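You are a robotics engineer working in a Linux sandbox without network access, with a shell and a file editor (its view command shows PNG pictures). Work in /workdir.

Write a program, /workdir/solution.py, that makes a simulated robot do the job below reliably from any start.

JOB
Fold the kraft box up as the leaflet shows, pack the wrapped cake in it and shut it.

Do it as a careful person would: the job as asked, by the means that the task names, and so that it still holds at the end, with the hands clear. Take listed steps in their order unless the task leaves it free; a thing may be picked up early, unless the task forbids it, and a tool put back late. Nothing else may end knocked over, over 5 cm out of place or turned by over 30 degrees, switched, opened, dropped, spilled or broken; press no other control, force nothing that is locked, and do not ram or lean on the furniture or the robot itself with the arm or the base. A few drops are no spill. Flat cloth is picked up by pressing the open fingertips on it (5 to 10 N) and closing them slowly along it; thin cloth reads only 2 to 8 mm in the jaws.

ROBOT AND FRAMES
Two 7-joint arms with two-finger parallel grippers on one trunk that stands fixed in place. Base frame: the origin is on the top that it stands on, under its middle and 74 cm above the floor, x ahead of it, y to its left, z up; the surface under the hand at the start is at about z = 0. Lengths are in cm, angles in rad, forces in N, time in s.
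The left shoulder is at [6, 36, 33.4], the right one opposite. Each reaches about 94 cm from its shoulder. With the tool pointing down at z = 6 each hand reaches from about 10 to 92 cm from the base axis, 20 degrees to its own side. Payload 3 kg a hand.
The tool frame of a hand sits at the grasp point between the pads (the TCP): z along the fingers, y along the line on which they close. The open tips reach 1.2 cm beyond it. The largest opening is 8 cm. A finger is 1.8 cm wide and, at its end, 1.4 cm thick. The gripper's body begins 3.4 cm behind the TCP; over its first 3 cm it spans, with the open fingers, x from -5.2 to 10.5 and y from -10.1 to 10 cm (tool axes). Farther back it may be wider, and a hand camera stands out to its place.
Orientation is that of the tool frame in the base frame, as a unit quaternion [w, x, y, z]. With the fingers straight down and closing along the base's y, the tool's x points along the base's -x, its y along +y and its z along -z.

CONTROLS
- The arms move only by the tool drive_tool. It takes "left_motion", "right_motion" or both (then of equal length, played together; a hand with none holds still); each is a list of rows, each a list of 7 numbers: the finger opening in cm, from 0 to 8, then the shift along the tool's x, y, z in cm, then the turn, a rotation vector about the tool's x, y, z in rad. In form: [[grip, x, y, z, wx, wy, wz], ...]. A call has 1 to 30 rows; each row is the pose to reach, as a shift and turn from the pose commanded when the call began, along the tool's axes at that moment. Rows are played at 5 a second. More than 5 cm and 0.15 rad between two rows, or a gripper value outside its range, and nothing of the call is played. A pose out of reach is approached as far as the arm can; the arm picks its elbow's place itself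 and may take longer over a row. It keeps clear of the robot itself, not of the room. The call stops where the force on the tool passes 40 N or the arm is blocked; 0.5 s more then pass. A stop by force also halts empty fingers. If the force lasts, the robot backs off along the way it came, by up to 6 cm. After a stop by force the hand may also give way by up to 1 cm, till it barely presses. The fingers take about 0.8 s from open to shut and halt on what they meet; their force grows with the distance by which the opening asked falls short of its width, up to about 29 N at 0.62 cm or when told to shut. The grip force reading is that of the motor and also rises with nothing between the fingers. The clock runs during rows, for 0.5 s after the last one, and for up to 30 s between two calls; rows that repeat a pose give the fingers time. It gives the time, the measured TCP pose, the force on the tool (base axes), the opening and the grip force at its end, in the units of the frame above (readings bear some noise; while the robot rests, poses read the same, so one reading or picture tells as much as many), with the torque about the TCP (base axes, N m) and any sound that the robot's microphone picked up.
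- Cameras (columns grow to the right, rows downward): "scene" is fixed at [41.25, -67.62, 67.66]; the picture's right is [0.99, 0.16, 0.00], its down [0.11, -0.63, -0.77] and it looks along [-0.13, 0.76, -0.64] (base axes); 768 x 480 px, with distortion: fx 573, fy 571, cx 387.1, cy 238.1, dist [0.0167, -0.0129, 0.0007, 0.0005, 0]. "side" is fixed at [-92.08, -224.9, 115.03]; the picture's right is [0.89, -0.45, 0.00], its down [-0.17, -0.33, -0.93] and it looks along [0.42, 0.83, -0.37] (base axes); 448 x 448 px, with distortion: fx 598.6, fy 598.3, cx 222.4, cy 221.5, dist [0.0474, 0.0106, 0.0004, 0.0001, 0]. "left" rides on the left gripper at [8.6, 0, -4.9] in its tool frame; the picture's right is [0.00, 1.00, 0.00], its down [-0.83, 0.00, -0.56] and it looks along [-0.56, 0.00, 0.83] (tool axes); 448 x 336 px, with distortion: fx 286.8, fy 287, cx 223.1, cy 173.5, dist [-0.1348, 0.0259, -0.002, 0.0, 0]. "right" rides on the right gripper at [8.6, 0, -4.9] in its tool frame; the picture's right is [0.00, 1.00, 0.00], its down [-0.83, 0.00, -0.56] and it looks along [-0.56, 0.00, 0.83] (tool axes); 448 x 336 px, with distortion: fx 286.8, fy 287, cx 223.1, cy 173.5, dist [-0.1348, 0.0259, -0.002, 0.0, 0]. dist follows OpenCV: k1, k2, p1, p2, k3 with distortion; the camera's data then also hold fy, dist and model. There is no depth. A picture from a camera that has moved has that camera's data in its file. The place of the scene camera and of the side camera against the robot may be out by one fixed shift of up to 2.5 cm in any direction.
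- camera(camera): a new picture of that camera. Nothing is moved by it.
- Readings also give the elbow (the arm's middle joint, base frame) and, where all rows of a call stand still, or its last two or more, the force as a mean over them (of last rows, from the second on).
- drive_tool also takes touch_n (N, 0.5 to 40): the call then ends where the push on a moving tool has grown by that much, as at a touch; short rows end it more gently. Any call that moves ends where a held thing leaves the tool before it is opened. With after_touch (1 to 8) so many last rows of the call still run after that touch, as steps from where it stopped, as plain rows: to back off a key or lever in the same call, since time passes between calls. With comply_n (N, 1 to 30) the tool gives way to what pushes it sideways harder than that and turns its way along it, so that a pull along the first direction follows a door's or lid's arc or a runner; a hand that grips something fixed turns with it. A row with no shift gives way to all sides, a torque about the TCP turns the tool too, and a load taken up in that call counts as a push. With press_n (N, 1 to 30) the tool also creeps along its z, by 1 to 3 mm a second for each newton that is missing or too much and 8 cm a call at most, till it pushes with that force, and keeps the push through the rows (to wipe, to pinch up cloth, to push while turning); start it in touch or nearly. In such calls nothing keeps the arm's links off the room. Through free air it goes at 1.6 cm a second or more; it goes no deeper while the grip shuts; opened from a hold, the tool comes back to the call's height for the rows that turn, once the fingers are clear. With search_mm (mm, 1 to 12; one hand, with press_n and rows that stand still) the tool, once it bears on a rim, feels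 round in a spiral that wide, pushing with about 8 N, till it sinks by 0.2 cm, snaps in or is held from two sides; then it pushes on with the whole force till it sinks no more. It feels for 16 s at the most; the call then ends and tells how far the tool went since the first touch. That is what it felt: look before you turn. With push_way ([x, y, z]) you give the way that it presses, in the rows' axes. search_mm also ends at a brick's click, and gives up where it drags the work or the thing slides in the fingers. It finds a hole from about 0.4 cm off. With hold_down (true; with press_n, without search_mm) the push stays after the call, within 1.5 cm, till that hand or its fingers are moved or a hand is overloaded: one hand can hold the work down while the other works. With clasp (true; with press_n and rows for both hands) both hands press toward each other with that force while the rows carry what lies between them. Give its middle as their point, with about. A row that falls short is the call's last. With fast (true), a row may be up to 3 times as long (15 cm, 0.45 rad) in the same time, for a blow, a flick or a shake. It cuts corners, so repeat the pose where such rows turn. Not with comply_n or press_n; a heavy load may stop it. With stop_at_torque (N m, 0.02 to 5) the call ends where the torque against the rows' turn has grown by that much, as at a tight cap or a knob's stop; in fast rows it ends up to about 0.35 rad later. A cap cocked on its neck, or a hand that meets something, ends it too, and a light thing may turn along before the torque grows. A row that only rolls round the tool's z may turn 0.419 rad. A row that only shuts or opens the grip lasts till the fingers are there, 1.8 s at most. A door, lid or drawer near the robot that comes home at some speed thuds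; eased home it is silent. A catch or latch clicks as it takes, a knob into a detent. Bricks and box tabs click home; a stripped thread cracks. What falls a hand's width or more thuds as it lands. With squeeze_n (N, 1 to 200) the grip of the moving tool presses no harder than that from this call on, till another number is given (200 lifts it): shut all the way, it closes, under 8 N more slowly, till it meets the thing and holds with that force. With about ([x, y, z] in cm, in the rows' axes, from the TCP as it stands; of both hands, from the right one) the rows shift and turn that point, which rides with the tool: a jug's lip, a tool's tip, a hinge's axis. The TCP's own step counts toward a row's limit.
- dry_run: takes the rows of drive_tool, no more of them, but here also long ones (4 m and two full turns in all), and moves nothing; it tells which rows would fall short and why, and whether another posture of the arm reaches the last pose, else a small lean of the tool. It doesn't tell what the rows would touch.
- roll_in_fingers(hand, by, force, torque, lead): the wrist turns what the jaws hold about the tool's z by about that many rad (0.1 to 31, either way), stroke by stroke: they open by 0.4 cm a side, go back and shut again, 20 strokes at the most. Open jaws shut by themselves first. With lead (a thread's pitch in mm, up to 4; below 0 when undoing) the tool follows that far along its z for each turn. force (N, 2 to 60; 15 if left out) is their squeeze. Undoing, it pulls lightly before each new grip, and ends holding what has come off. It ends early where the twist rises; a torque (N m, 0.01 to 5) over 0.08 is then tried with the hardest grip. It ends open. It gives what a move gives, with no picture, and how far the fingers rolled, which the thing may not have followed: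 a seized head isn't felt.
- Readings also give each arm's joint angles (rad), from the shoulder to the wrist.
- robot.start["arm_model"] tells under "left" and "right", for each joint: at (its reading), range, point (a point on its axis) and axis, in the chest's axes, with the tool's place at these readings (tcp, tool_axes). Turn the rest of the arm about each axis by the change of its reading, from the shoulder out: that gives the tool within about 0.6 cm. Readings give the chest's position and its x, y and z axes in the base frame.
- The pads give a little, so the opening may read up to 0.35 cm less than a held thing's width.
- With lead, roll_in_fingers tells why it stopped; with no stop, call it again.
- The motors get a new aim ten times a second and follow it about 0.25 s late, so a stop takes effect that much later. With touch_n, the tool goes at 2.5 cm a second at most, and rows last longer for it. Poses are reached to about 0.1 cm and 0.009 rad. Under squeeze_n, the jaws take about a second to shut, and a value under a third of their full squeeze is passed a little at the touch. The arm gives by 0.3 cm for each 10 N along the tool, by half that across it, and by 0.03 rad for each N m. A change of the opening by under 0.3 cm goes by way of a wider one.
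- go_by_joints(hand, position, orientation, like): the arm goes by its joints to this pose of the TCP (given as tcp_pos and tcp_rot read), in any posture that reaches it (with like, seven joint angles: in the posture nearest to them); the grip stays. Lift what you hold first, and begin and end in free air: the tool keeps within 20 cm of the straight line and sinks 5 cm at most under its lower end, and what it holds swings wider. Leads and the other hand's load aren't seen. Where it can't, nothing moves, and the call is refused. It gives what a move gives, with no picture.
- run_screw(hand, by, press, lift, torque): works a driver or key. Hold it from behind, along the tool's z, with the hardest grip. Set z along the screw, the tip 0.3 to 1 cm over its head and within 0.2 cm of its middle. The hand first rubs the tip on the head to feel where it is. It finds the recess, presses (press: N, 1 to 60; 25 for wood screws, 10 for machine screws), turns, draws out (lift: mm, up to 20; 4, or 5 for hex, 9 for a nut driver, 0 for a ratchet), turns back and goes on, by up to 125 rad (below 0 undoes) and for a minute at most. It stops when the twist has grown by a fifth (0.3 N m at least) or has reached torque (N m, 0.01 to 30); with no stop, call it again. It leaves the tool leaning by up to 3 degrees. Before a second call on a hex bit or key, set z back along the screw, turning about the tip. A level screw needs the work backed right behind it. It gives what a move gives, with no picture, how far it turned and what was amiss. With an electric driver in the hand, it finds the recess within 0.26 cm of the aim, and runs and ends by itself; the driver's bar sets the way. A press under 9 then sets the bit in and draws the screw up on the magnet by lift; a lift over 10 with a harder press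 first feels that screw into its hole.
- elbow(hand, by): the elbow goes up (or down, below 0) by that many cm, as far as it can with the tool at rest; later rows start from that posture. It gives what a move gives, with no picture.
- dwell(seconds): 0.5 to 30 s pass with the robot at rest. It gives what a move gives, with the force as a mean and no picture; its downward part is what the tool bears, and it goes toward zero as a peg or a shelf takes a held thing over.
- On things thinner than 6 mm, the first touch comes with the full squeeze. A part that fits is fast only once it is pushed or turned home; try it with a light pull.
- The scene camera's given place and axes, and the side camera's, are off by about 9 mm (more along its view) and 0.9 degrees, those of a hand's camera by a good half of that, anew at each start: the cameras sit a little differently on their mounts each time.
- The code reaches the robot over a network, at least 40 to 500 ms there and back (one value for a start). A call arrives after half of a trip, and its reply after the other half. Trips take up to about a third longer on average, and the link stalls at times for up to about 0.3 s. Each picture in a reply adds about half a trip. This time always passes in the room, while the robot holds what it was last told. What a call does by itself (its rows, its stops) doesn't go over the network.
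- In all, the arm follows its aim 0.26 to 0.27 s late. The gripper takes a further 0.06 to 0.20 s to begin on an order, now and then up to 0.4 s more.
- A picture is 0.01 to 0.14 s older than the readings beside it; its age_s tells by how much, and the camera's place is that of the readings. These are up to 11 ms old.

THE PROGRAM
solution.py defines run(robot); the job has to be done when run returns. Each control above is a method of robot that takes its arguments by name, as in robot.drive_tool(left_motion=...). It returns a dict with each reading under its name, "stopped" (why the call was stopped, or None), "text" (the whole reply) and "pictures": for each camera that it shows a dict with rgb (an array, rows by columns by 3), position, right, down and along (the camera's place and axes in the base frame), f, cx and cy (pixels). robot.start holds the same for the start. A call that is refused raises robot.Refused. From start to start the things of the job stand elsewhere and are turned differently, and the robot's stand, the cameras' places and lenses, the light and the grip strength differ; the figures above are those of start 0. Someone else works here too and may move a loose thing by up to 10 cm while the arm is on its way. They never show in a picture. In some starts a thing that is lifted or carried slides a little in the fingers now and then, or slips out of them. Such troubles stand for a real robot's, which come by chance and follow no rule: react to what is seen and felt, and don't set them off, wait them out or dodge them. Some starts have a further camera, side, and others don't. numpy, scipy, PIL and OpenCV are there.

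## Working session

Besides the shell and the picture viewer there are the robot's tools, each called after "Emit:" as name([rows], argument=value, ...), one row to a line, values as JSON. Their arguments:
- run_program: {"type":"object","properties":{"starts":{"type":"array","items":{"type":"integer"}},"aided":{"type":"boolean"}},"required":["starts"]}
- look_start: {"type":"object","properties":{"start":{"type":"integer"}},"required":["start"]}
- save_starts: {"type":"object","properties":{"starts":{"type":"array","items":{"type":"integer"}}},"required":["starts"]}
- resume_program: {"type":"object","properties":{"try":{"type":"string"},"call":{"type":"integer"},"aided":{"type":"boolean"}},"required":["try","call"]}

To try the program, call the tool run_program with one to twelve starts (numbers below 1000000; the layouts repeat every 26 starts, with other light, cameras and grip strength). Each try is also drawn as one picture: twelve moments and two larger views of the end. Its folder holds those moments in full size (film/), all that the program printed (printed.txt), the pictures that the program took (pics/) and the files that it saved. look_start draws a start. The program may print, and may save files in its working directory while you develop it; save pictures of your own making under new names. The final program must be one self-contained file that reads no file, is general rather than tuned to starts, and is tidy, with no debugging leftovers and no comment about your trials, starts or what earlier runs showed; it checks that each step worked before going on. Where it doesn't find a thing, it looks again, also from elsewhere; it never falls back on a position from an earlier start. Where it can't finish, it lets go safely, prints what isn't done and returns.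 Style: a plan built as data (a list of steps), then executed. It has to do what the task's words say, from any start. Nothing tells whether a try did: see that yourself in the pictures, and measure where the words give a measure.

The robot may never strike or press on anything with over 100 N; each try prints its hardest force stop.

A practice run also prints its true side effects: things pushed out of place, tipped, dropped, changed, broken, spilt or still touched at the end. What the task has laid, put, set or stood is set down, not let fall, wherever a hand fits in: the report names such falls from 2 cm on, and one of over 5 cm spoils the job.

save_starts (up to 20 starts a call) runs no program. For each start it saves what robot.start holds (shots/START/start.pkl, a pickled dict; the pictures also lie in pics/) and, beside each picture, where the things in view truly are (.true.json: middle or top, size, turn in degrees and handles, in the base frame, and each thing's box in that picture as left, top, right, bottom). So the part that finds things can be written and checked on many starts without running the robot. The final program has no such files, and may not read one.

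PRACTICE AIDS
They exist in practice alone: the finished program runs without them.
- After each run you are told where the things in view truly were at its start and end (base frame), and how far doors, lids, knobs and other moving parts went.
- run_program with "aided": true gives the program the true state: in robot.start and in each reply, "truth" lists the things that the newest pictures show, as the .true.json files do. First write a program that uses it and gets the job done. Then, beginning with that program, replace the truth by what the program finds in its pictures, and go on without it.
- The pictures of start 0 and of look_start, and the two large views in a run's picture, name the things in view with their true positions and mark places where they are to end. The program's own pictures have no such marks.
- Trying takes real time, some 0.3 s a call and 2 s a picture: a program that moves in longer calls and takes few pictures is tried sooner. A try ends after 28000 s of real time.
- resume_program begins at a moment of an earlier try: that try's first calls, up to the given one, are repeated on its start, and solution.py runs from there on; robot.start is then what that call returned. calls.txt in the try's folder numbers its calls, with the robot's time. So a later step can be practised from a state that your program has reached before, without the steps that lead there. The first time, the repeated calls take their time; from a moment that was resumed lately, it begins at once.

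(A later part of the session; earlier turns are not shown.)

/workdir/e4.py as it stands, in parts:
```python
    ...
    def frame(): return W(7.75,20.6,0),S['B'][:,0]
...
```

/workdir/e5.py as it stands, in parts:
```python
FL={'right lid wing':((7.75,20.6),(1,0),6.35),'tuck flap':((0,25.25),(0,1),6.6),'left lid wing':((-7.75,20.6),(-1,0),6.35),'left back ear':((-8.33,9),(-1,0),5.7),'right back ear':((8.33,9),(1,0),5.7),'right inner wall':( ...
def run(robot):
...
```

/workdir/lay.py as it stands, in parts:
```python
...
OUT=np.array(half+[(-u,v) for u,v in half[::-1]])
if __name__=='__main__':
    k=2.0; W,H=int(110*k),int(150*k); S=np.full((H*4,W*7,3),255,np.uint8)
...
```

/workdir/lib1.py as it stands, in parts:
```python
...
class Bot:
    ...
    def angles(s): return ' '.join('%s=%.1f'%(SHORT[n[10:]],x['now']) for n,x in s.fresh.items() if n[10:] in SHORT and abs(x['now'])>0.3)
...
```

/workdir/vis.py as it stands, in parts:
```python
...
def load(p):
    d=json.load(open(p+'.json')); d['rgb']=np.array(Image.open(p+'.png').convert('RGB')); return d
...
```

```bash
mkdir -p /workdir/src; cd /workdir
cat > src/a_geo.py <<'E'
import cv2
import numpy as np
from scipy import ndimage, optimize, sparse
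from scipy.sparse.csgraph import dijkstra
from scipy.spatial import cKDTree
from scipy.spatial.transform import Rotation

rad, norm = np.radians, np.linalg.norm
EU, EV, UP = np.eye(3)
SIDE = {'left': 1, 'right': -1}
OTHER = {'left': 'right', 'right': 'left'}


class Failed(Exception):
    """A step did not do what it should."""


# ---------------------------------------------------------------- geometry

def vec(*x):
    return np.array(x, float)


def unit(v):
    return v / np.maximum(norm(v, axis=-1, keepdims=True), 1e-9)


def dot(a, b):
    return (a * b).sum(-1, keepdims=True)


def cos(degrees):
    return np.cos(rad(degrees))


def sin(degrees):
    return np.sin(rad(degrees))


def wrap(angle):
    return (angle + np.pi) % (2 * np.pi) - np.pi


def turn(rotvec):
    return Rotation.from_rotvec(rotvec).as_matrix()


def rotvec(R):
    return Rotation.from_matrix(R).as_rotvec()


def yawed(yaw):
    c, s, o = np.cos(yaw), np.sin(yaw), np.zeros_like(yaw)
    return np.stack([c, -s, o, s, c, o, o, o, o + 1], -1).reshape(np.shape(yaw) + (3, 3))


def tool(z, x):
    """Tool axes with the fingers along z and the camera on the side of x."""
    z = unit(np.asarray(z, float))
    x = unit(x - z * (x @ z))
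    return np.c_[x, np.cross(z, x), z]


def placed(place, points):
    """Points of a thing that stands at place (x, y, yaw), in the base frame; place may be an array."""
    return points @ np.swapaxes(yawed(place[..., 2]), -1, -2) + (place * [1, 1, 0])[..., None, :]


def posed(place, p, R):
    """A tool pose given in the frame of a thing at place, in the base frame."""
    Z = yawed(place[..., 2])
    return Z @ p + place * [1, 1, 0], Z @ R


def around(corners, step):
    """Points along a closed outline, at most step apart."""
    corners = np.asarray(corners, float)
    return np.concatenate([np.linspace(a, b, int(np.ceil(norm(b - a) / step)), endpoint=False)
                           for a, b in zip(corners, np.roll(corners, -1, 0))])


def rect(u0, u1, v0, v1):
    return [(u0, v0), (u1, v0), (u1, v1), (u0, v1)]


# ---------------------------------------------------------------- the card
# Box frame: the middle of the base, u to the right, v toward the lid, z up.

CARD = 0.2
HALF_U, HALF_V, WALL = 8.58, 6.1, 7.18
EAR_U, TOP, INNER = 8.33, 0.48, 7.0
LID_V, LID, WING_U, WING, TUCK = HALF_V + WALL, 11.97, 7.75, 6.35, 6.6
TRAY, CAKE, LEAFLET = vec(13, 19, 1.2), vec(5.6, 12.5, 5.0), vec(42, 19.3, 26.5)


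def cut_panels():
    """Each panel of the flat blank: its parent, a point on its crease, its way out, its outline."""
    tuck_v, top_u = LID_V + LID, HALF_U + WALL
    panels = {
        'base': (None, None, None, rect(-HALF_U, HALF_U, -HALF_V, HALF_V)),
        'front': ('base', -HALF_V * EV, -EV, rect(-EAR_U, EAR_U, -LID_V, -HALF_V)),
        'back': ('base', HALF_V * EV, EV, rect(-EAR_U, EAR_U, HALF_V, LID_V)),
        'lid': ('back', LID_V * EV, EV, rect(-WING_U, WING_U, LID_V, tuck_v)),
        'tuck': ('lid', tuck_v * EV, EV, rect(-7.3, 7.3, tuck_v, tuck_v + TUCK))}
    ear = [(EAR_U, 6.3), (14, 6.3), (14, 11.5), (11.7, 12.9), (EAR_U, 13.1)]
    wing = [(WING_U, 13.5), (11.5, 15.2), (14.1, 18.5), (14.1, 22.6), (WING_U, 25)]
    for s in (1, -1):
        for name, parent, crease, outline in (
                ('front ear', 'front', EAR_U, [(u, -v) for u, v in ear]),
                ('back ear', 'back', EAR_U, ear),
                ('wing', 'lid', WING_U, wing),
                ('outer', 'base', HALF_U, rect(HALF_U, top_u, -HALF_V, HALF_V)),
                ('top', ('outer', s), top_u, rect(top_u, top_u + TOP, -HALF_V, HALF_V)),
                ('inner', ('top', s), top_u + TOP, rect(top_u + TOP, top_u + TOP + INNER, -5.7, 5.7))):
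            panels[name, s] = (parent, s * crease * EU, s * EU, [(s * u, v) for u, v in outline])
    return panels


PANELS = cut_panels()


def folded(angles):
    """Corners of every panel in the box frame, for crease angles in degrees."""
    frames, corners = {}, {}
    for name, (parent, crease, way, outline) in PANELS.items():
        R, t = np.eye(3), CARD / 2 * UP
        if parent:
            R, t = frames[parent]
            bend = turn(np.cross(way, UP) * rad(angles.get(name, 0)))
            R, t = R @ bend, t + R @ (crease - bend @ crease)
        frames[name] = R, t
        corners[name] = np.c_[outline, np.zeros(len(outline))] @ R.T + t
    return corners


def card_points(angles, step=3.6):
    points = np.concatenate([around(c, step) for c in folded(angles).values()])
    return points[np.unique(np.round(points / 1.5), axis=0, return_index=True)[1]]
E
cat > src/b_arm.py <<'E'


# ---------------------------------------------------------------- the arms

HAND = np.array(
    [(0, 0, 0, 1.6), (0, 0, -2.6, 2.4)]
    + [(0, y, z, 3.0) for y in (-7.4, -3.7, 0, 3.7, 7.4) for z in (-6.2, -9)]
    + [(-3.6, 0, -6.6, 2.4), (5, 0, -8, 1.9), (7.4, 0, -7.3, 1.9), (9.7, 0, -6.6, 2.1)]
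    + [(0, 0, z, 4.6) for z in (-14, -18, -22, -25)])
RADII = np.r_[HAND[:, 3], 4.8, 5.2, 5, 5, 5, 6.5, 6.5, 6.5, 7, 6.5, 6.5]
LINKS = np.array([(0, 0, 0), (0, 0, 0), (0, 0, 31.6), (8.25, 0, 0), (-8.25, 0, 38.4), (0, 0, 0), (-8.8, 0, 10.7)])


def shoulder(hand):
    return vec(6, 36 * SIDE[hand], 33.4)


def forward(hand, q):
    """Tool poses for rows of joint angles."""
    p, R = shoulder(hand), np.eye(3)
    for i, link in enumerate(LINKS):
        p = p + R @ link
        R = R @ turn(q[:, i:i + 1] * (EV if i % 2 else -SIDE[hand] * UP))
    return p + 10 * R[..., 2], R


def posture(hand, p, R):
    """The elbow-up posture for tool poses: joint angles, spare reach in cm, centres of covering spheres."""
    s, S, z = SIDE[hand], shoulder(hand), R[..., 2]
    a, b = np.hypot(31.6, 8.25), np.hypot(38.4, 8.25)
    lead_a, lead_b = np.arctan2(8.25, 31.6), np.arctan2(8.25, 38.4)
    flange = p - 20.7 * z
    fore = unit((flange - S) * [1, 1, 0]) - UP
    offset = unit(fore - dot(fore, z) * z)
    for _ in range(14):
        wrist = flange - 8.8 * offset
        d = wrist - S
        out, D = unit(d * [1, 1, 0]), np.clip(norm(d, axis=-1, keepdims=True), 8, 71.9)
        q2 = np.arctan2(dot(d, out), d[..., 2:]) - np.arccos((a * a + D * D - b * b) / (2 * a * D)) - lead_a
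        q4 = np.pi + lead_a + lead_b - np.arccos((a * a + b * b - D * D) / (2 * a * b))
        fore = out * np.sin(q2 + q4) + UP * np.cos(q2 + q4)
        better = unit(fore - dot(fore, z) * z)
        error, offset = norm(better - offset, axis=-1), unit(offset + 1.5 * better)
    y4, y6, x = np.cross(UP, out), np.cross(offset, z), R[..., 0]
    q = np.concatenate([
        -s * np.arctan2(out[..., 1:2], out[..., :1]), q2, 0 * q2, q4,
        -s * np.arctan2(-dot(y6, np.cross(y4, fore)), dot(y6, y4)), np.arccos(np.clip(dot(fore, z), -1, 1)),
        wrap(-s * np.arctan2(dot(x, y6), -dot(x, offset)) + 0.785) - 0.785], -1)
    spare = np.minimum.reduce([
        D[..., 0] - 21.3, 69 - D[..., 0], 10 * (2.6 - abs(q[..., 0])), 10 * (1.6 - abs(q[..., 1])),
        10 * (2.3 - abs(q[..., 4])), 15 * (q[..., 5] - 0.1), 10 * (2.8 - q[..., 5]),
        15 * (2.75 - abs(q[..., 6] + 0.785)), 6 - 200 * error])
    elbow, mid = S + a * (out * np.sin(q2 + lead_a) + UP * np.cos(q2 + lead_a)), wrist - 22 * fore
    links = [(flange + wrist) / 2, wrist, wrist - 8 * y6, wrist - 7.5 * y6 - 6 * fore, wrist - 7 * y6 - 12 * fore,
             mid, (2 * mid + elbow) / 3, (mid + 2 * elbow) / 3, elbow, (2 * elbow + S) / 3, (elbow + 2 * S) / 3]
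    spheres = np.concatenate([p[..., None, :] + HAND[:, :3] @ np.swapaxes(R, -1, -2), np.stack(links, -2)], -2)
    return q, spare, spheres


def arm_gap(P, Q):
    """Least gap between two arms' spheres."""
    d = (P * P).sum(-1)[..., :, None] + (Q * Q).sum(-1)[..., None, :] - 2 * P @ np.swapaxes(Q, -1, -2)
    return (np.sqrt(np.maximum(d, 0)) - RADII[:, None] - RADII).min((-1, -2))


def body_gap(P, own=0):
    """Distance of points to the robot's mast and its arms' columns, but for the column on side own."""
    x, y, z = P[..., 0], P[..., 1], P[..., 2]
    d = np.minimum(np.maximum(np.hypot(np.maximum(x, np.minimum(0, x + 8)), y) - 5.5, z - 11),
                   np.hypot((x + 0.4 * np.maximum(z - 8, 0)) * 0.93, y) - 2.5)
    for s in (1, -1):
        d = np.minimum(d, np.maximum(np.hypot(np.maximum(x - 6, np.minimum(0, x + 1)), y - 36 * s) - 9.3, z - 14))
        if s != own:
            r = np.hypot(x - 6, y - 36 * s)
            d = np.minimum(d, np.minimum(np.maximum(r - 7, z - 33), np.hypot(r, z - 33.4) - 12.5))
    return d


def block_gap(P, place, size, sloped=False):
    """Distance of points to a block on the table; a sloped one leans back along its y."""
    X = (P - place * [1, 1, 0]) @ yawed(place[2])
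    u, v, w = abs(X[..., 0]) - size[0] / 2, abs(X[..., 1]) - size[1] / 2, X[..., 2] - size[2]
    d = np.sqrt(np.maximum(u, 0) ** 2 + np.maximum(v, 0) ** 2 + np.maximum(w, 0) ** 2)
    d = d + np.minimum(np.maximum(np.maximum(u, v), w), 0)
    return np.maximum(d, 0.46 * X[..., 2] - 0.89 * (X[..., 1] + size[1] / 2)) if sloped else d
E
python3 - <<'E'
import json,glob
for s in (0,2,5,9,24):
    T={}
    for f in glob.glob(f'/workdir/shots/{s}/pics/*.true.json'):
        for t in json.load(open(f))['things']: T[t['name']]=t
    print(s,{k:(v.get('centre'),v.get('yaw')) for k,v in T.items() if 'kraft box ' not in k})
E
python3 - <<'E'
import pickle
L=pickle.load(open('/workdir/lay.pkl','rb'))
for s in L: print(s,{k[:9]:(v[0][:2],v[2]) for k,v in L[s].items()})
E
```

```text
0 {'kraft box': ([13.4, 13.0, 0.1], -93.0), 'wrapped cake': ([21.4, -25.2, 2.7], 12.0), 'box leaflet': ([60.4, 10.8, 13.3], -88.0)}
2 {'kraft box': ([11.3, -17.8, 0.1], 115.0), 'wrapped cake': ([11.5, 18.1, 2.7], 95.0)}
5 {'kraft box': ([13.3, 17.0, 0.1], 72.0), 'wrapped cake': ([15.7, 59.2, 2.7], -117.0), 'red t-shirt': ([16.0, 84.3, 1.1], None), 'yellow t-shirt': ([-5.0, 84.3, 1.1], None), 'cake tray': ([15.7, 59.2, 0.6], -117.0)}
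9 {'kraft box': ([18.1, 8.8, 0.1], -59.0), 'wrapped cake': ([21.5, -27.0, 2.7], -89.0), 'box leaflet': ([59.7, 2.7, 13.3], -99.0), 'cake tray': ([21.5, -27.0, 0.6], -89.0)}
24 {'kraft box': ([2.2, 19.7, 0.1], -118.0), 'wrapped cake': ([1.3, -17.2, 2.7], 12.0), 'box leaflet': ([46.6, 12.3, 13.3], -86.0)}
0 {'kraft box': ([13.4, 13.0], -93.0), 'wrapped c': ([21.4, -25.2], 12.0), 'box leafl': ([60.4, 10.8], -88.0)}
1 {'kraft box': ([18.3, -20.4], -99.0), 'wrapped c': ([15.3, -58.3], 89.0), 'box leafl': ([57.8, -8.9], -77.0), 'red t-shi': ([9.0, -89.3], None), 'cake tray': ([15.3, -58.3], 89.0), 'yellow t-': ([30.0, -89.3], None)}
2 {'kraft box': ([11.3, -17.8], 115.0), 'wrapped c': ([11.5, 18.1], 95.0)}
3 {'kraft box': ([13.9, 5.8], -97.0), 'wrapped c': ([24.5, -24.1], -86.0), 'box leafl': ([60.0, 5.9], -81.0), 'yellow t-': ([30.0, -59.3], None)}
4 {'kraft box': ([13.6, -17.1], 62.0), 'wrapped c': ([6.4, 18.5], 79.0)}
5 {'kraft box': ([13.3, 17.0], 72.0), 'wrapped c': ([15.7, 59.2], -117.0), 'red t-shi': ([16.0, 84.3], None), 'yellow t-': ([-5.0, 84.3], None), 'cake tray': ([15.7, 59.2], -117.0)}
6 {'kraft box': ([9.5, 19.4], 60.0), 'wrapped c': ([12.0, 62.5], -174.0), 'cake tray': ([12.0, 62.5], -174.0), 'red t-shi': ([16.0, 94.3], None), 'yellow t-': ([-5.0, 94.3], None)}
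7 {'kraft box': ([10.7, -17.4], 100.0), 'wrapped c': ([19.2, 17.6], -173.0)}
8 {'kraft box': ([18.6, 23.5], 94.0), 'wrapped c': ([8.6, 69.0], -117.0), 'cake tray': ([8.6, 69.0], -117.0), 'yellow t-': ([0.0, 99.3], None), 'red t-shi': ([21.0, 99.3], None)}
9 {'kraft box': ([18.1, 8.8], -59.0), 'wrapped c': ([21.5, -27.0], -89.0), 'box leafl': ([59.7, 2.7], -99.0), 'cake tray': ([21.5, -27.0], -89.0)}
10 {'kraft box': ([9.9, -14.8], 87.0), 'wrapped c': ([0.3, 20.0], -116.0)}
11 {'kraft box': ([8.7, -18.4], 98.0), 'wrapped c': ([13.9, 19.2], -124.0)}
12 {'kraft box': ([12.6, 15.0], 104.0), 'wrapped c': ([18.3, 59.0], -164.0), 'yellow t-': ([0.0, 89.3], None), 'red t-shi': ([21.0, 89.3], None), 'cake tray': ([18.3, 59.0], -164.0)}
13 {'kraft box': ([13.1, -14.9], -96.0), 'wrapped c': ([20.2, -59.1], -130.0), 'box leafl': ([57.1, -17.8], -106.0), 'red t-shi': ([9.0, -89.3], None), 'cake tray': ([20.2, -59.1], -130.0), 'yellow t-': ([30.0, -89.3], None)}
14 {'kraft box': ([10.5, 17.8], -57.0), 'wrapped c': ([15.6, -18.3], 125.0), 'box leafl': ([54.1, 15.6], -86.0)}
15 {'kraft box': ([20.3, 26.8], 88.0), 'wrapped c': ([19.1, 66.3], -131.0), 'cake tray': ([19.1, 66.3], -131.0), 'yellow t-': ([0.0, 99.3], None), 'red t-shi': ([21.0, 99.3], None)}
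16 {'kraft box': ([12.8, 15.9], -79.0), 'wrapped c': ([20.6, -29.4], 15.0), 'box leafl': ([56.9, 21.4], -80.0)}
17 {'kraft box': ([7.9, -18.2], 51.0), 'wrapped c': ([20.0, 21.1], 172.0)}
18 {'kraft box': ([13.2, 18.0], -74.0), 'wrapped c': ([26.5, -28.6], -156.0), 'box leafl': ([56.1, 7.7], -89.0)}
19 {'kraft box': ([12.6, -16.9], 56.0), 'wrapped c': ([20.5, 22.7], 5.0)}
20 {'kraft box': ([19.0, 20.9], 101.0), 'wrapped c': ([12.1, 62.0], 121.0), 'yellow t-': ([0.0, 89.3], None), 'cake tray': ([12.1, 62.0], 121.0), 'red t-shi': ([21.0, 89.3], None)}
21 {'kraft box': ([16.6, 16.6], -82.0), 'wrapped c': ([15.8, -23.0], 86.0), 'box leafl': ([58.8, 9.3], -90.0)}
22 {'kraft box': ([10.7, 18.4], 100.0), 'wrapped c': ([15.7, 58.2], -150.0), 'red t-shi': ([16.0, 94.3], None), 'yellow t-': ([-5.0, 94.3], None), 'cake tray': ([15.7, 58.2], -150.0)}
23 {'kraft box': ([12.8, -19.0], 109.0), 'wrapped c': ([5.7, 18.6], 64.0)}
24 {'kraft box': ([2.2, 19.7], -118.0), 'wrapped c': ([1.3, -17.2], 12.0), 'box leafl': ([46.6, 12.3], -86.0)}
25 {'kraft box': ([14.1, 18.3], 113.0), 'wrapped c': ([12.8, 64.7], 161.0), 'cake tray': ([12.8, 64.7], 161.0), 'red t-shi': ([16.0, 94.3], None), 'yellow t-': ([-5.0, 94.3], None)}
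```

```bash
cd /workdir; python3 - <<'E'
s=open('src/a_geo.py').read()
i=s.index('def folded(angles):')
s=s[:i]+'''def hinged(angles):
    """Turn and shift of every panel from its flat place, for crease angles in degrees."""
    frames = {}
    for name, (parent, crease, way, _) in PANELS.items():
        R, t = np.eye(3), CARD / 2 * UP
        if parent:
            R, t = frames[parent]
            bend = turn(np.cross(way, UP) * rad(angles.get(name, 0)))
            R, t = R @ bend, t + R @ (crease - bend @ crease)
        frames[name] = R, t
    return frames


def folded(angles):
    """Corners of every panel in the box frame."""
    return {name: np.pad(PANELS[name][3], ((0, 0), (0, 1))) @ R.T + t for name, (R, t) in hinged(angles).items()}


def card_points(*states):
    """Points along the card's edges, in all of the given states of its creases."""
    points = np.concatenate([around(c, 2.5) for angles in states for c in folded(angles).values()])
    return points[np.unique(np.round(points / 2.0), axis=0, return_index=True)[1]]
'''
open('src/a_geo.py','w').write(s)
E
cat > src/c_ops.py <<'E'


# ---------------------------------------------------------------- the folds, as data
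# A fold is a list of moves in the box frame. A move is (kind, paths, options); paths gives each of the
# roles 'work' and 'hold' its waypoints (position, axes, opening).

TIP, FINGER_X, FINGER_Y = 1.23, 0.9, 1.45
PINCHES = [(0, 0, 1), (0, 0, -1)] + [(end, lean, 1) for end in (1, -1) for lean in (15, 30)]
PRESSES = [(u, v, yaw) for u, v in ((0, 0), (0, 19), (12, 0), (-12, 0)) for yaw in (0, 90, 180, 270)]


def move(kind, options=None, **paths):
    return kind, {role: p if isinstance(p, list) else [p] for role, p in paths.items()}, options or {}


def fold(moves, states, after, grasp=None, ground=()):
    """states: the crease angles that the card passes through; ground: points that need the table under them."""
    return dict(moves=moves, states=states, after=after, grasp=grasp,
                ground=np.array([(u, v, 0) for u, v in [*rect(-6, 6, -4, 4), *ground]], float))


def shifted(way, by, opening=None):
    return way[0] + by, way[1], way[2] if opening is None else opening


def pinch_way(end, lean, flip):
    """The jaws on the front wall: at its middle, or at one end and leaning away over it."""
    if not end:
        return vec(0, -HALF_V, 5.2), tool(-UP, flip * EU), 0
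    return vec(5.5 * end, -HALF_V, 5.9), tool(-end * sin(lean) * EU - cos(lean) * UP, flip * end * EU), 0


def press_way(u, v, yaw):
    """The open fingertips on the flat card."""
    return vec(u, v, CARD + TIP), tool(-UP, vec(cos(yaw), sin(yaw), 0)), 5


def rolled(way, side, angle, pivot):
    """A waypoint that rides on the box as its one side is lifted about a line pivot cm toward the other."""
    R, at = turn(-side * rad(angle) * EV), -side * pivot * EU
    return at + R @ (way[0] - at), R @ way[1], way[2]


def on_panel(angles, name, point, z, x, opening=0):
    """A waypoint that is fixed to a panel; point, z and x are given as the blank lies flat."""
    R, t = hinged(angles)[name]
    return R @ point + t, R @ tool(z, x), opening


def raise_front(state, u, flip, hold_flip, hold_lean):
    """Catch the front wall's edge on the side of the shut fingers, then press the wall far over."""
    def nose(angle, r, lean=0, lift=0.0):
        R = tool(sin(lean) * EV - cos(lean) * UP, -flip * EV)
        corner = vec(u, -HALF_V - r * cos(angle) - 0.1 * sin(angle), 0.1 + r * sin(angle) - 0.1 * cos(angle) + lift)
        return corner - R @ vec(-flip * FINGER_X, 0, TIP), R, 0

    R = tool(-sin(hold_lean) * EV - cos(hold_lean) * UP, hold_flip * EV)
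    stay = vec(u / 2, 5.5, CARD) - R @ vec(hold_flip * FINGER_X, 0, TIP), R, 6
    over = [nose(a, np.interp(a, [4, 50, 100], [WALL - 0.2, 5.2, 3.8]), np.interp(a, [20, 80], [0, 22]))
            for a in np.linspace(4, 152, 16)]
    moves = [
        move('enter', hold=shifted(stay, 7 * UP)),
        move('press', dict(force=20), hold=stay),
        move('enter', work=nose(0, WALL + 0.6, lift=7)),
        move('settle', work=[nose(0, WALL + 0.6, lift=0.8), nose(0, WALL + 0.4, lift=0.3), nose(0, WALL + 0.4, lift=0.05)]),
        move('go', dict(step=0.3), work=nose(0, WALL - 0.5, lift=0.05)),
        move('go', work=[nose(a, WALL - 0.5, lift=0.06) for a in np.linspace(7, 42, 6)]),
        move('go', work=[nose(0, WALL + 0.6, lift=5), nose(0, WALL + 0.6, lift=0.5)]),
        move('go', work=over),
        move('wait', dict(seconds=4)),
        move('go', work=[nose(a, 4.5, 22) for a in (120, 90, 60)] + [nose(60, 11, 10)]),
        move('go', hold=shifted(stay, 8 * UP))]
    return fold(moves, [state, {'front': 45}, {'front': 90}], {'front': 88}, ground=[(u, -LID_V), (u / 2, 6)])


def raise_back(state, s, flip, hold_lean):
    """Tip the blank, take a wing of the lid, and carry the lid over the base so the back wall folds."""
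    def angles(wing, back, pitch):
        return {**state, ('wing', s): wing, 'back': back, 'lid': pitch - back}

    def wing_way(*key):
        return on_panel(angles(*key), ('wing', s), vec(s * (WING_U + 4), 20.5, 0), -s * EU, flip * EV)

    grasp = (-s, hold_lean, 1)
    stay = pinch_way(*grasp)
    take = rolled(wing_way(45, 0, 0), s, 10, 14)
    along, below = take[1][:, 2], s * sin(55) * EU - cos(55) * UP
    start = [(10, 45, 0, 0), (5, 60, 4, 4), (0, 75, 10, 10)]
    over = [(75, b, np.interp(b, [25, 90], [17, 2])) for b in (25, 40, 55, 70, 85, 100, 115, 130, 143, 155)]
    back = [(75, b, 2) for b in (135, 110, 85)]
    moves = [
        move('go', hold=rolled(stay, s, 10, 14)),
        move('enter', work=shifted(take, 2.5 * below - 7 * along, 8)),
        move('settle', work=shifted(take, 2.5 * below - 4 * along, 8)),
        move('go', dict(step=1.5), work=[shifted(take, 2.5 * below, 8), shifted(take, 1.2 * below, 5.5), shifted(take, 0, 3)]),
        move('pinch', dict(force=8), work=take),
        move('go', dict(step=1), work=[rolled(wing_way(*k[1:]), s, k[0], 14) for k in start],
             hold=[rolled(stay, s, k[0], 14) for k in start])]
    moves += [move('go', dict(step=1), work=wing_way(*k)) for k in over]
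    moves += [
        move('wait', dict(seconds=5)),
        move('go', work=[wing_way(*k) for k in back]),
        move('go', work=[shifted(wing_way(*back[-1]), 0, 5), shifted(wing_way(*back[-1]), 7 * UP, 5)])]
    return fold(moves, [state, angles(45, 10, 10), angles(75, 60, 10)], {'back': 88, 'lid': -80, ('wing', s): 35},
                grasp, [(-s * 12, -HALF_V)])


def turn_ear(state, wall, s, flip, hold_lean):
    """Take an ear between the fingers from above and turn it well past square."""
    w = 1 if wall == 'back' else -1

    def fork(angle, opening=0, aside=0.0, lift=0):
        way, out = s * cos(angle) * EU - w * sin(angle) * EV, s * sin(angle) * EU + w * cos(angle) * EV
        return vec(s * EAR_U, w * HALF_V, 5.7 + lift) + 4.3 * way + aside * out, tool(-UP, flip * way), opening

    moves = [
        move('enter', work=fork(35, 5, 2.3, 7)),
        move('settle', work=fork(35, 5, 2.3, 3.5)),
        move('go', dict(step=1.5), work=[fork(35, 5, 2.3), fork(35, 3, 1), fork(35, 1.5)]),
        move('pinch', dict(force=6), work=fork(35)),
        move('go', work=[fork(a) for a in np.linspace(50, 140, 7)]),
        move('wait', dict(seconds=5)),
        move('go', work=[fork(a) for a in (125, 110, 95, 82)] + [fork(82, 2.5), fork(82, 2.5), fork(82, 2.5, lift=6)])]
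    return fold(moves, [state], {(wall + ' ear', s): 80}, (-s, hold_lean, 1))


def roll_side(state, s, flip, hold_lean):
    """Lift the side's three panels, curl them over the ears and squeeze the inner wall home."""
    def at(u, z):
        return vec(s * u, 0, z)

    def inner(outer, heading, r, under=0.1):
        mid = (outer + heading) / 2
        return at(HALF_U + WALL * cos(outer) + TOP * cos(mid) + r * cos(heading) + under * sin(heading),
                  0.1 + WALL * sin(outer) + TOP * sin(mid) + r * sin(heading) - under * cos(heading))

    def jaws(point, across, lean, opening):
        """The waypoint that has the point of the fingertips' line that is across cm outward of their middle here."""
        z, y = at(-sin(lean), -cos(lean)), at(cos(lean), -sin(lean))
        return point - TIP * z - across * y, tool(z, -flip * EV), opening

    def vee(outer, heading, r, height):
        a, b = inner(outer, heading, r), at(HALF_U + height * cos(outer) + 0.1, 0.1 + height * sin(outer))
        return jaws((a + b) / 2, 0, np.degrees(np.arctan2(a[2] - b[2], s * (b[0] - a[0]))), norm(b - a))

    grasp = (-s, hold_lean, 1)
    stay = pinch_way(*grasp)
    lifts = [(8, jaws(at(21, 3.5), 4, 30, 8)), (4, jaws(at(20.6, 5), 4, 30, 8)), (0, jaws(inner(24, 42, 5.2), 4, 28, 8))]
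    curl = [jaws(inner(o, h, 5), g / 2, 25, g) for o, h, g in ((36, 62, 8), (48, 84, 7), (60, 108, 6), (72, 132, 5), (82, 155, 4))]
    again = [jaws(inner(o, h, 5), -3.5 - FINGER_Y * k, 40, 7) for o, h, k in ((45, 85, 1), (58, 110, 1), (68, 132, 1))]
    squeeze = [vee(*k) for k in ((76, 152, 4.5, 5.7), (85, 180, 4.3, 5), (89, 210, 4.3, 4), (90, 240, 4.3, 3.3), (90, 258, 4.3, 3.1))]
    home = jaws(at(HALF_U - TOP / 2, 3.1), 0, 0, 0)
    moves = [
        move('go', hold=rolled(stay, s, 10, 11)),
        move('enter', work=jaws(at(26.5, 9), 4, 30, 8)),
        move('settle', work=jaws(at(24.5, 4.5), 4, 30, 8)),
        move('go', dict(step=1.5), work=[jaws(at(23, 1.6), 4, 30, 8), jaws(at(21.1, 1.6), 4, 30, 8)]),
        move('go', dict(step=1.5), work=[w for _, w in lifts], hold=[rolled(stay, s, a, 11) for a, _ in lifts]),
        move('go', dict(step=1.5), work=curl),
        move('wait', dict(seconds=2)),
        move('go', work=[curl[-2], curl[-3], jaws(at(17, 11), 3.5, 25, 7), jaws(at(19, 16), 3.5, 30, 7),
                         jaws(at(20, 15), -5, 35, 7), jaws(at(19, 10), -5, 40, 7)]),
        move('go', dict(step=1.5), work=again),
        *[move('go', dict(step=1), work=w) for w in squeeze],
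        move('pinch', dict(force=200), work=home),
        move('go', work=[shifted(home, 0, 3), shifted(home, 0, 3), shifted(home, 9 * UP, 3)])]
    shut = {('outer', s): 90, ('top', s): 90, ('inner', s): 90, ('front ear', s): 90, ('back ear', s): 90}
    return fold(moves, [state, {**state, ('outer', s): 10}, {**state, ('outer', s): 40, ('top', s): 15}], shut, grasp)


def variants(build, state, *choices):
    return [build(state, *c) for c in product(*choices)]
E
sed -i '1i from itertools import product\n' src/a_geo.py
cat > src/d_plan.py <<'E'


# ---------------------------------------------------------------- where and how to work

GRID = np.stack(np.meshgrid(np.arange(0, 41, 2.0), np.arange(-30, 31, 2.0), rad(np.arange(-180, 180, 10.0)),
                            indexing='ij'), -1)
PLACES = GRID.reshape(-1, 3)
AMPLE = 3.0


def park_way(hand):
    return vec(32, 48 * SIDE[hand], 36), tool(-UP, -EU), 8


def grasp_way(grasp, flat):
    return press_way(*grasp) if flat else pinch_way(*grasp)


def key_frames(moves, first):
    """The pairs of hand poses that a fold passes through, thinned out; a parked hand is left out."""
    now, frames = dict(first), []
    for _, paths, _ in moves:
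        for ways in zip(*paths.values()):
            now.update(zip(paths, ways))
            if not any(f.keys() == now.keys() and all(norm(f[r][0] - now[r][0]) + 14 * norm(f[r][1] - now[r][1]) < 7
                                                      for r in now) for f in frames):
                frames.append(dict(now))
    return frames


class Room:
    """What stands about on the table, and how much room that leaves to the card and the arms (cm)."""

    def __init__(self, tray, cake, leaflet, edges):
        self.tray, self.cake, self.leaflet, self.edges = tray, cake, leaflet, edges
        self.parked = {h: posture(h, *park_way(h)[:2])[2] for h in SIDE}

    def things_gap(self, P):
        d = block_gap(P, self.tray, TRAY)
        if self.cake is not None:
            d = np.minimum(d, block_gap(P, self.cake, CAKE))
        if self.leaflet is not None:
            d = np.minimum(d, block_gap(P, self.leaflet, LEAFLET, sloped=True))
        return d

    def on_table(self, places, points):
        x = placed(places, points)[..., 0]
        return np.minimum(x.min(-1) - self.edges[0], self.edges[1] - x.max(-1))

    def card_room(self, places, points):
        room = np.empty(len(places))
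        for i in range(0, len(places), 2000):
            P = placed(places[i:i + 2000], points)
            room[i:i + 2000] = np.minimum(self.things_gap(P).min(-1) - 0.5,
                                          body_gap(P[:, points[:, 2] > 0.5]).min(-1, initial=99))
        return room

    def arm_room(self, hand, p, R):
        q, spare, S = posture(hand, p, R)
        gap = (np.minimum(body_gap(S, SIDE[hand]), self.things_gap(S)) - RADII)[..., :-2].min(-1)
        return np.minimum(spare, gap), S, q

    def frame_room(self, places, ways):
        """Room for hands whose waypoints are given in the box frame; a hand without one is parked."""
        room, spheres = np.full(len(places), np.inf), dict(self.parked)
        for hand, (p, R, _) in ways.items():
            mine, spheres[hand], _ = self.arm_room(hand, *posed(places, p, R))
            room = np.minimum(room, mine)
        live = room > -1
        left, right = (S[live] if S.ndim == 3 else S for S in spheres.values())
        room[live] = np.minimum(room[live], arm_gap(left, right) + 0.5)
        return room

    def fold_room(self, places, room, job, worker, least):
        """Room for a fold at each place; room is what the card alone has there."""
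        hands = {'work': worker, 'hold': OTHER[worker]}
        room = np.minimum(room, self.on_table(places, job['ground']))
        for frame in key_frames(job['moves'], {'hold': pinch_way(*job['grasp'])} if job['grasp'] else {})[::-1]:
            live = np.flatnonzero(room > least)
            if len(live):
                ways = {hands[role]: way for role, way in frame.items()}
                room[live] = np.minimum(room[live], self.frame_room(places[live], ways))
        return room


def shortfall(room):
    return np.maximum(AMPLE - room, 0) ** 2


class Routes:
    """The cheapest ways to slide the card from its place to any other, with changes of grasp."""

    def __init__(self, room, place, state, held):
        self.room, self.place, self.flat = room, place, not state
        self.points = card_points(state)
        self.grasps = list(product(SIDE, PRESSES if self.flat else PINCHES))
        self.least = min(0.3, self.card_room(place[None])[0] - 0.7)
        self.places = PLACES.copy()
        self.start = np.argmin(norm(PLACES[:, :2] - place[:2], axis=1) + 12 * abs(wrap(PLACES[:, 2] - place[2])))
        self.places[self.start] = place
        n, card = len(PLACES), self.card_room(self.places)
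        live = np.flatnonzero(card > self.least)
        index = np.arange(n).reshape(GRID.shape[:3])
        a = np.r_[index[1:].ravel(), index[:, 1:].ravel(), index.ravel()]
        b = np.r_[index[:-1].ravel(), index[:, :-1].ravel(), np.roll(index, 1, 2).ravel()]
        rows, columns, costs = [], [], []
        for k, grasp in enumerate(self.grasps, 1):
            arm = np.full(n, -np.inf)
            arm[live] = self.grasp_room(self.places[live], grasp)
            good, cost = arm > 0.3, 0.2 + 0.1 * shortfall(np.maximum(np.minimum(arm, card), -5))
            link, takes = good[a] & good[b], np.flatnonzero(good)
            rows += [k * n + a[link], takes]
            columns += [k * n + b[link], k * n + takes]
            costs += [(cost[a] + cost[b])[link] / 2, 3 + 5 * cost[takes]]
        graph = sparse.csr_matrix((np.concatenate(costs), (np.concatenate(rows), np.concatenate(columns))),
                                  shape=(n * (len(self.grasps) + 1),) * 2)
        first = self.start + (n * (1 + self.grasps.index(held)) if held in self.grasps else 0)
        cost, self.before = dijkstra(graph, False, first, return_predecessors=True)
        self.cost = cost.reshape(-1, n)

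    def card_room(self, places):
        ground = np.pad(rect(-3, 3, -3, 9 if self.flat else 3), ((0, 0), (0, 1)))
        return np.minimum(self.room.card_room(places, self.points), self.room.on_table(places, ground))

    def grasp_room(self, places, grasp):
        way = grasp_way(grasp[1], self.flat)
        room = self.room.frame_room(places, {grasp[0]: way})
        return np.minimum(room, self.room.on_table(places, way[0][None]) - 4) if self.flat else room

    def layer(self, grasp):
        return 1 + self.grasps.index(grasp) if grasp else 0

    def legs(self, goal, grasp):
        """The way to a place as a list of (grasp, places), with needless corners cut."""
        n, nodes = len(PLACES), [self.layer(grasp) * len(PLACES) + goal]
        while self.before[nodes[-1]] >= 0:
            nodes.append(self.before[nodes[-1]])
        return [(self.grasps[k - 1], self.straightened(self.grasps[k - 1], self.places[[i % n for i in run]]))
                for k, run in groupby(nodes[::-1], lambda i: i // n) if k]

    def straightened(self, grasp, places):
        def room(P):
            return np.minimum(self.card_room(P), self.grasp_room(P, grasp))

        places[:, 2] = np.unwrap(places[:, 2])
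        had, path, i = np.minimum(room(places), AMPLE), [places[:1]], 0
        while i < len(places) - 1:
            for j in range(len(places) - 1, i, -1):
                line = np.linspace(places[i], places[j], 2 + int(norm((places[j] - places[i]) * [1, 1, 16]) / 1.5))[1:]
                if j == i + 1 or room(line).min() > had[i:j + 1].min() - 0.2:
                    break
            path.append(line)
            i = j
        return np.concatenate(path)


def choose(routes, jobs):
    """The variant of a fold, the working hand and the place that leave most room for least sliding about."""
    best, room, cards = (np.inf,), routes.room, {}
    for job, worker in product(jobs, SIDE):
        grasp = (OTHER[worker], job['grasp']) if job['grasp'] else None
        travel = routes.cost[routes.layer(grasp)]
        live = np.flatnonzero(travel < best[0])
        key = repr(job['states'])
        if key not in cards:
            cards[key] = room.card_room(routes.places, card_points(*job['states']))
        spare = room.fold_room(routes.places[live], cards[key][live], job, worker, -0.5)
        cost = np.where(spare > -0.5, travel[live] + 6 * shortfall(spare), np.inf)
        if len(live) and cost.min() < best[0]:
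            i = cost.argmin()
            best = cost[i], job, worker, grasp, live[i], spare[i]
    if len(best) == 1:
        raise Failed('there is no place with room for it')
    _, job, worker, grasp, goal, spare = best
    return job, worker, routes.legs(goal, grasp), routes.places[goal], spare
E
sed -i 's/^from itertools import product/from itertools import groupby, product/' src/a_geo.py
cat > feas.py <<'E'
import sys,time,pickle
exec(''.join(open(f'src/{f}.py').read() for f in('a_geo','b_arm','c_ops','d_plan')))
L=pickle.load(open('lay.pkl','rb'))
def pl(t): return vec(t[0][0],t[0][1],rad(t[2]))
def room_of(s):
    l=L[s]; b=pl(l['kraft box']); c=pl(l['wrapped cake'])
    if 'box leaflet' in l: lf=pl(l['box leaflet']); e=(-6,70)
    else: lf=vec(b[0]-44,b[1],rad(90)); e=(-42,{10:29,8:35,15:35,20:35}.get(s,31))
    return Room(c,c,lf,e),b
F2=(1,-1); LE=(15,30)
STEPS=[('front',raise_front,[(3.5,-3.5),F2,F2,(10,25)]),('back',raise_back,[F2,F2,LE])]+[(f'{w}{s}',turn_ear,[(w,),(s,),F2,LE]) for s in F2 for w in('front','back')]+[(f'side{s}',roll_side,[(s,),(1,),LE]) for s in F2]
if __name__=='__main__':
  for s in map(int,sys.argv[1:]):
    room,place=room_of(s); state={}; held=None; print('==',s,place[:2],np.degrees(place[2]).round())
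    for name,b,ch in STEPS:
        t=time.time(); r=Routes(room,place,state,held); t1=time.time(); jobs=variants(b,state,*ch)
        try: job,w,legs,place,spare=choose(r,jobs)
        except Failed: print(name,'NONE',np.isfinite(r.cost[0]).sum()); job=jobs[0]; state={**state,**job['after']}; held=None; continue
        print('%-8s %-5s %s spare %.1f'%(name,w,np.r_[place[:2],np.degrees(place[2])].round(),spare),list(product(*ch))[[id(j) for j in jobs].index(id(job))],[(g[0][0],g[1],len(p)) for g,p in legs],'%.1f+%.1fs'%(t1-t,time.time()-t1),flush=True)
        state={**state,**job['after']}; held=(OTHER[w],job['grasp']) if job['grasp'] else None
E
(python3 feas.py 9 0 > /tmp/f1.txt 2>&1 & python3 feas.py 7 5 > /tmp/f2.txt 2>&1; wait); cat /tmp/f1.txt /tmp/f2.txt
```

```text
== 9 [18.1  8.8] -59.0
front    right [24. 10. 90.] spare 2.6 (-3.5, 1, -1, 25) [('r', (0, 0, 270), 30)] 3.2+2.4s
back     right [  26.   20. -160.] spare 2.6 (1, 1, 30) [('l', (-1, 30, 1), 23)] 1.1+2.3s
front1   right [  26.   20. -150.] spare 1.0 ('front', 1, 1, 30) [('l', (-1, 30, 1), 3)] 0.9+0.8s
back1    right [  26.   20. -150.] spare 3.2 ('back', 1, -1, 30) [('l', (-1, 30, 1), 1)] 0.9+1.0s
front-1  right [  26.   14. -140.] spare 1.0 ('front', -1, 1, 30) [('l', (-1, 30, 1), 6), ('l', (1, 30, 1), 1)] 0.9+0.9s
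back-1   right [  24.   16. -120.] spare 2.8 ('back', -1, -1, 30) [('l', (1, 30, 1), 6)] 1.0+1.1s
side1    right [  24.   14. -180.] spare 0.7 (1, 1, 30) [('l', (1, 30, 1), 6), ('l', (-1, 30, 1), 9)] 0.9+0.9s
side-1   right [38. 30. 30.] spare 1.4 (-1, 1, 30) [('l', (-1, 30, 1), 10), ('l', (1, 30, 1), 37)] 1.2+1.0s
== 0 [13.4 13. ] -93.0
front    right [ 22.  14. 120.] spare 2.6 (-3.5, 1, -1, 25) [('r', (0, 0, 270), 42)] 2.3+2.1s
back     right [ 32.  22. 120.] spare 1.7 (-1, 1, 30) [('r', (-1, 30, 1), 9), ('l', (1, 30, 1), 3)] 1.0+2.3s
front1   left  [36. 10. 80.] spare 1.0 ('front', 1, 1, 30) [('l', (1, 30, 1), 8), ('r', (-1, 30, 1), 6)] 0.8+0.8s
back1    left  [40. -8. 90.] spare 2.3 ('back', 1, -1, 30) [('r', (-1, 30, 1), 18)] 0.9+0.9s
front-1  right [ 38. -10. 100.] spare 1.0 ('front', -1, 1, 30) [('r', (-1, 30, 1), 4), ('l', (1, 30, 1), 1)] 0.8+0.8s
back-1   right [ 36.  14. 100.] spare 3.1 ('back', -1, -1, 30) [('l', (1, 30, 1), 18)] 0.9+0.9s
side1    left  [ 36. -10. 150.] spare 0.7 (1, 1, 30) [('l', (1, 30, 1), 14), ('r', (-1, 30, 1), 12)] 0.9+0.9s
side-1   right [  40.  -28. -180.] spare 1.4 (-1, 1, 15) [('r', (-1, 30, 1), 15), ('l', (1, 15, 1), 5)] 1.2+0.9s
== 7 [ 10.7 -17.4] 100.0
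front    right [ 20. -12. 130.] spare 0.1 (3.5, 1, -1, 10) [('l', (0, 0, 0), 11)] 1.6+1.3s
back     right [ 22. -18. -50.] spare 1.2 (1, -1, 15) [('r', (-1, 30, 1), 37), ('l', (-1, 15, 1), 3)] 0.7+2.3s
front1   left  [  22.  -12. -140.] spare 1.0 ('front', 1, -1, 30) [('l', (-1, 15, 1), 3), ('r', (-1, 30, 1), 21)] 0.7+0.7s
back1    left  [  22.   -8. -160.] spare 0.7 ('back', 1, 1, 30) [('r', (-1, 30, 1), 6)] 0.7+0.7s
front-1  left  [ 22. -16. -20.] spare 1.0 ('front', -1, 1, 30) [('r', (-1, 30, 1), 8), ('l', (0, 0, -1), 24), ('r', (1, 30, 1), 3)] 0.7+0.6s
back-1   left  [ 22. -20.   0.] spare 2.2 ('back', -1, -1, 30) [('r', (1, 30, 1), 6)] 0.7+0.7s
side1    right [ 24. -16. -30.] spare -0.3 (1, 1, 15) [('r', (1, 30, 1), 8), ('l', (-1, 15, 1), 3)] 0.8+0.8s
side-1 NONE 1001
== 5 [13.3 17. ] 72.0
front    right [ 16.  10. 110.] spare 0.9 (-3.5, 1, -1, 10) [('r', (0, 0, 180), 10)] 4.7+3.5s
back     right [  24.    0. -100.] spare 2.0 (-1, 1, 15) [('r', (-1, 30, 1), 35), ('l', (1, 15, 1), 3)] 1.6+2.5s
front1   left  [  22.   -8. -140.] spare 1.0 ('front', 1, -1, 30) [('l', (1, 15, 1), 4), ('r', (-1, 30, 1), 9)] 0.9+0.8s
back1    right [  22.   20. -180.] spare 2.2 ('back', 1, -1, 30) [('r', (-1, 30, 1), 3), ('l', (-1, 30, 1), 20)] 1.0+0.8s
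front-1  right [  22.    6. -180.] spare 1.0 ('front', -1, 1, 30) [('l', (-1, 30, 1), 11), ('l', (1, 30, 1), 1)] 0.9+0.7s
back-1   right [  22.   14. -110.] spare 1.9 ('back', -1, -1, 30) [('l', (1, 30, 1), 18)] 1.0+0.8s
side1    right [  24.   14. -180.] spare 0.7 (1, 1, 30) [('l', (1, 30, 1), 10), ('l', (-1, 30, 1), 7)] 1.0+0.8s
side-1   right [  24.   -4. -120.] spare 0.1 (-1, 1, 30) [('l', (-1, 30, 1), 19), ('l', (1, 30, 1), 3)] 0.9+0.8s
```

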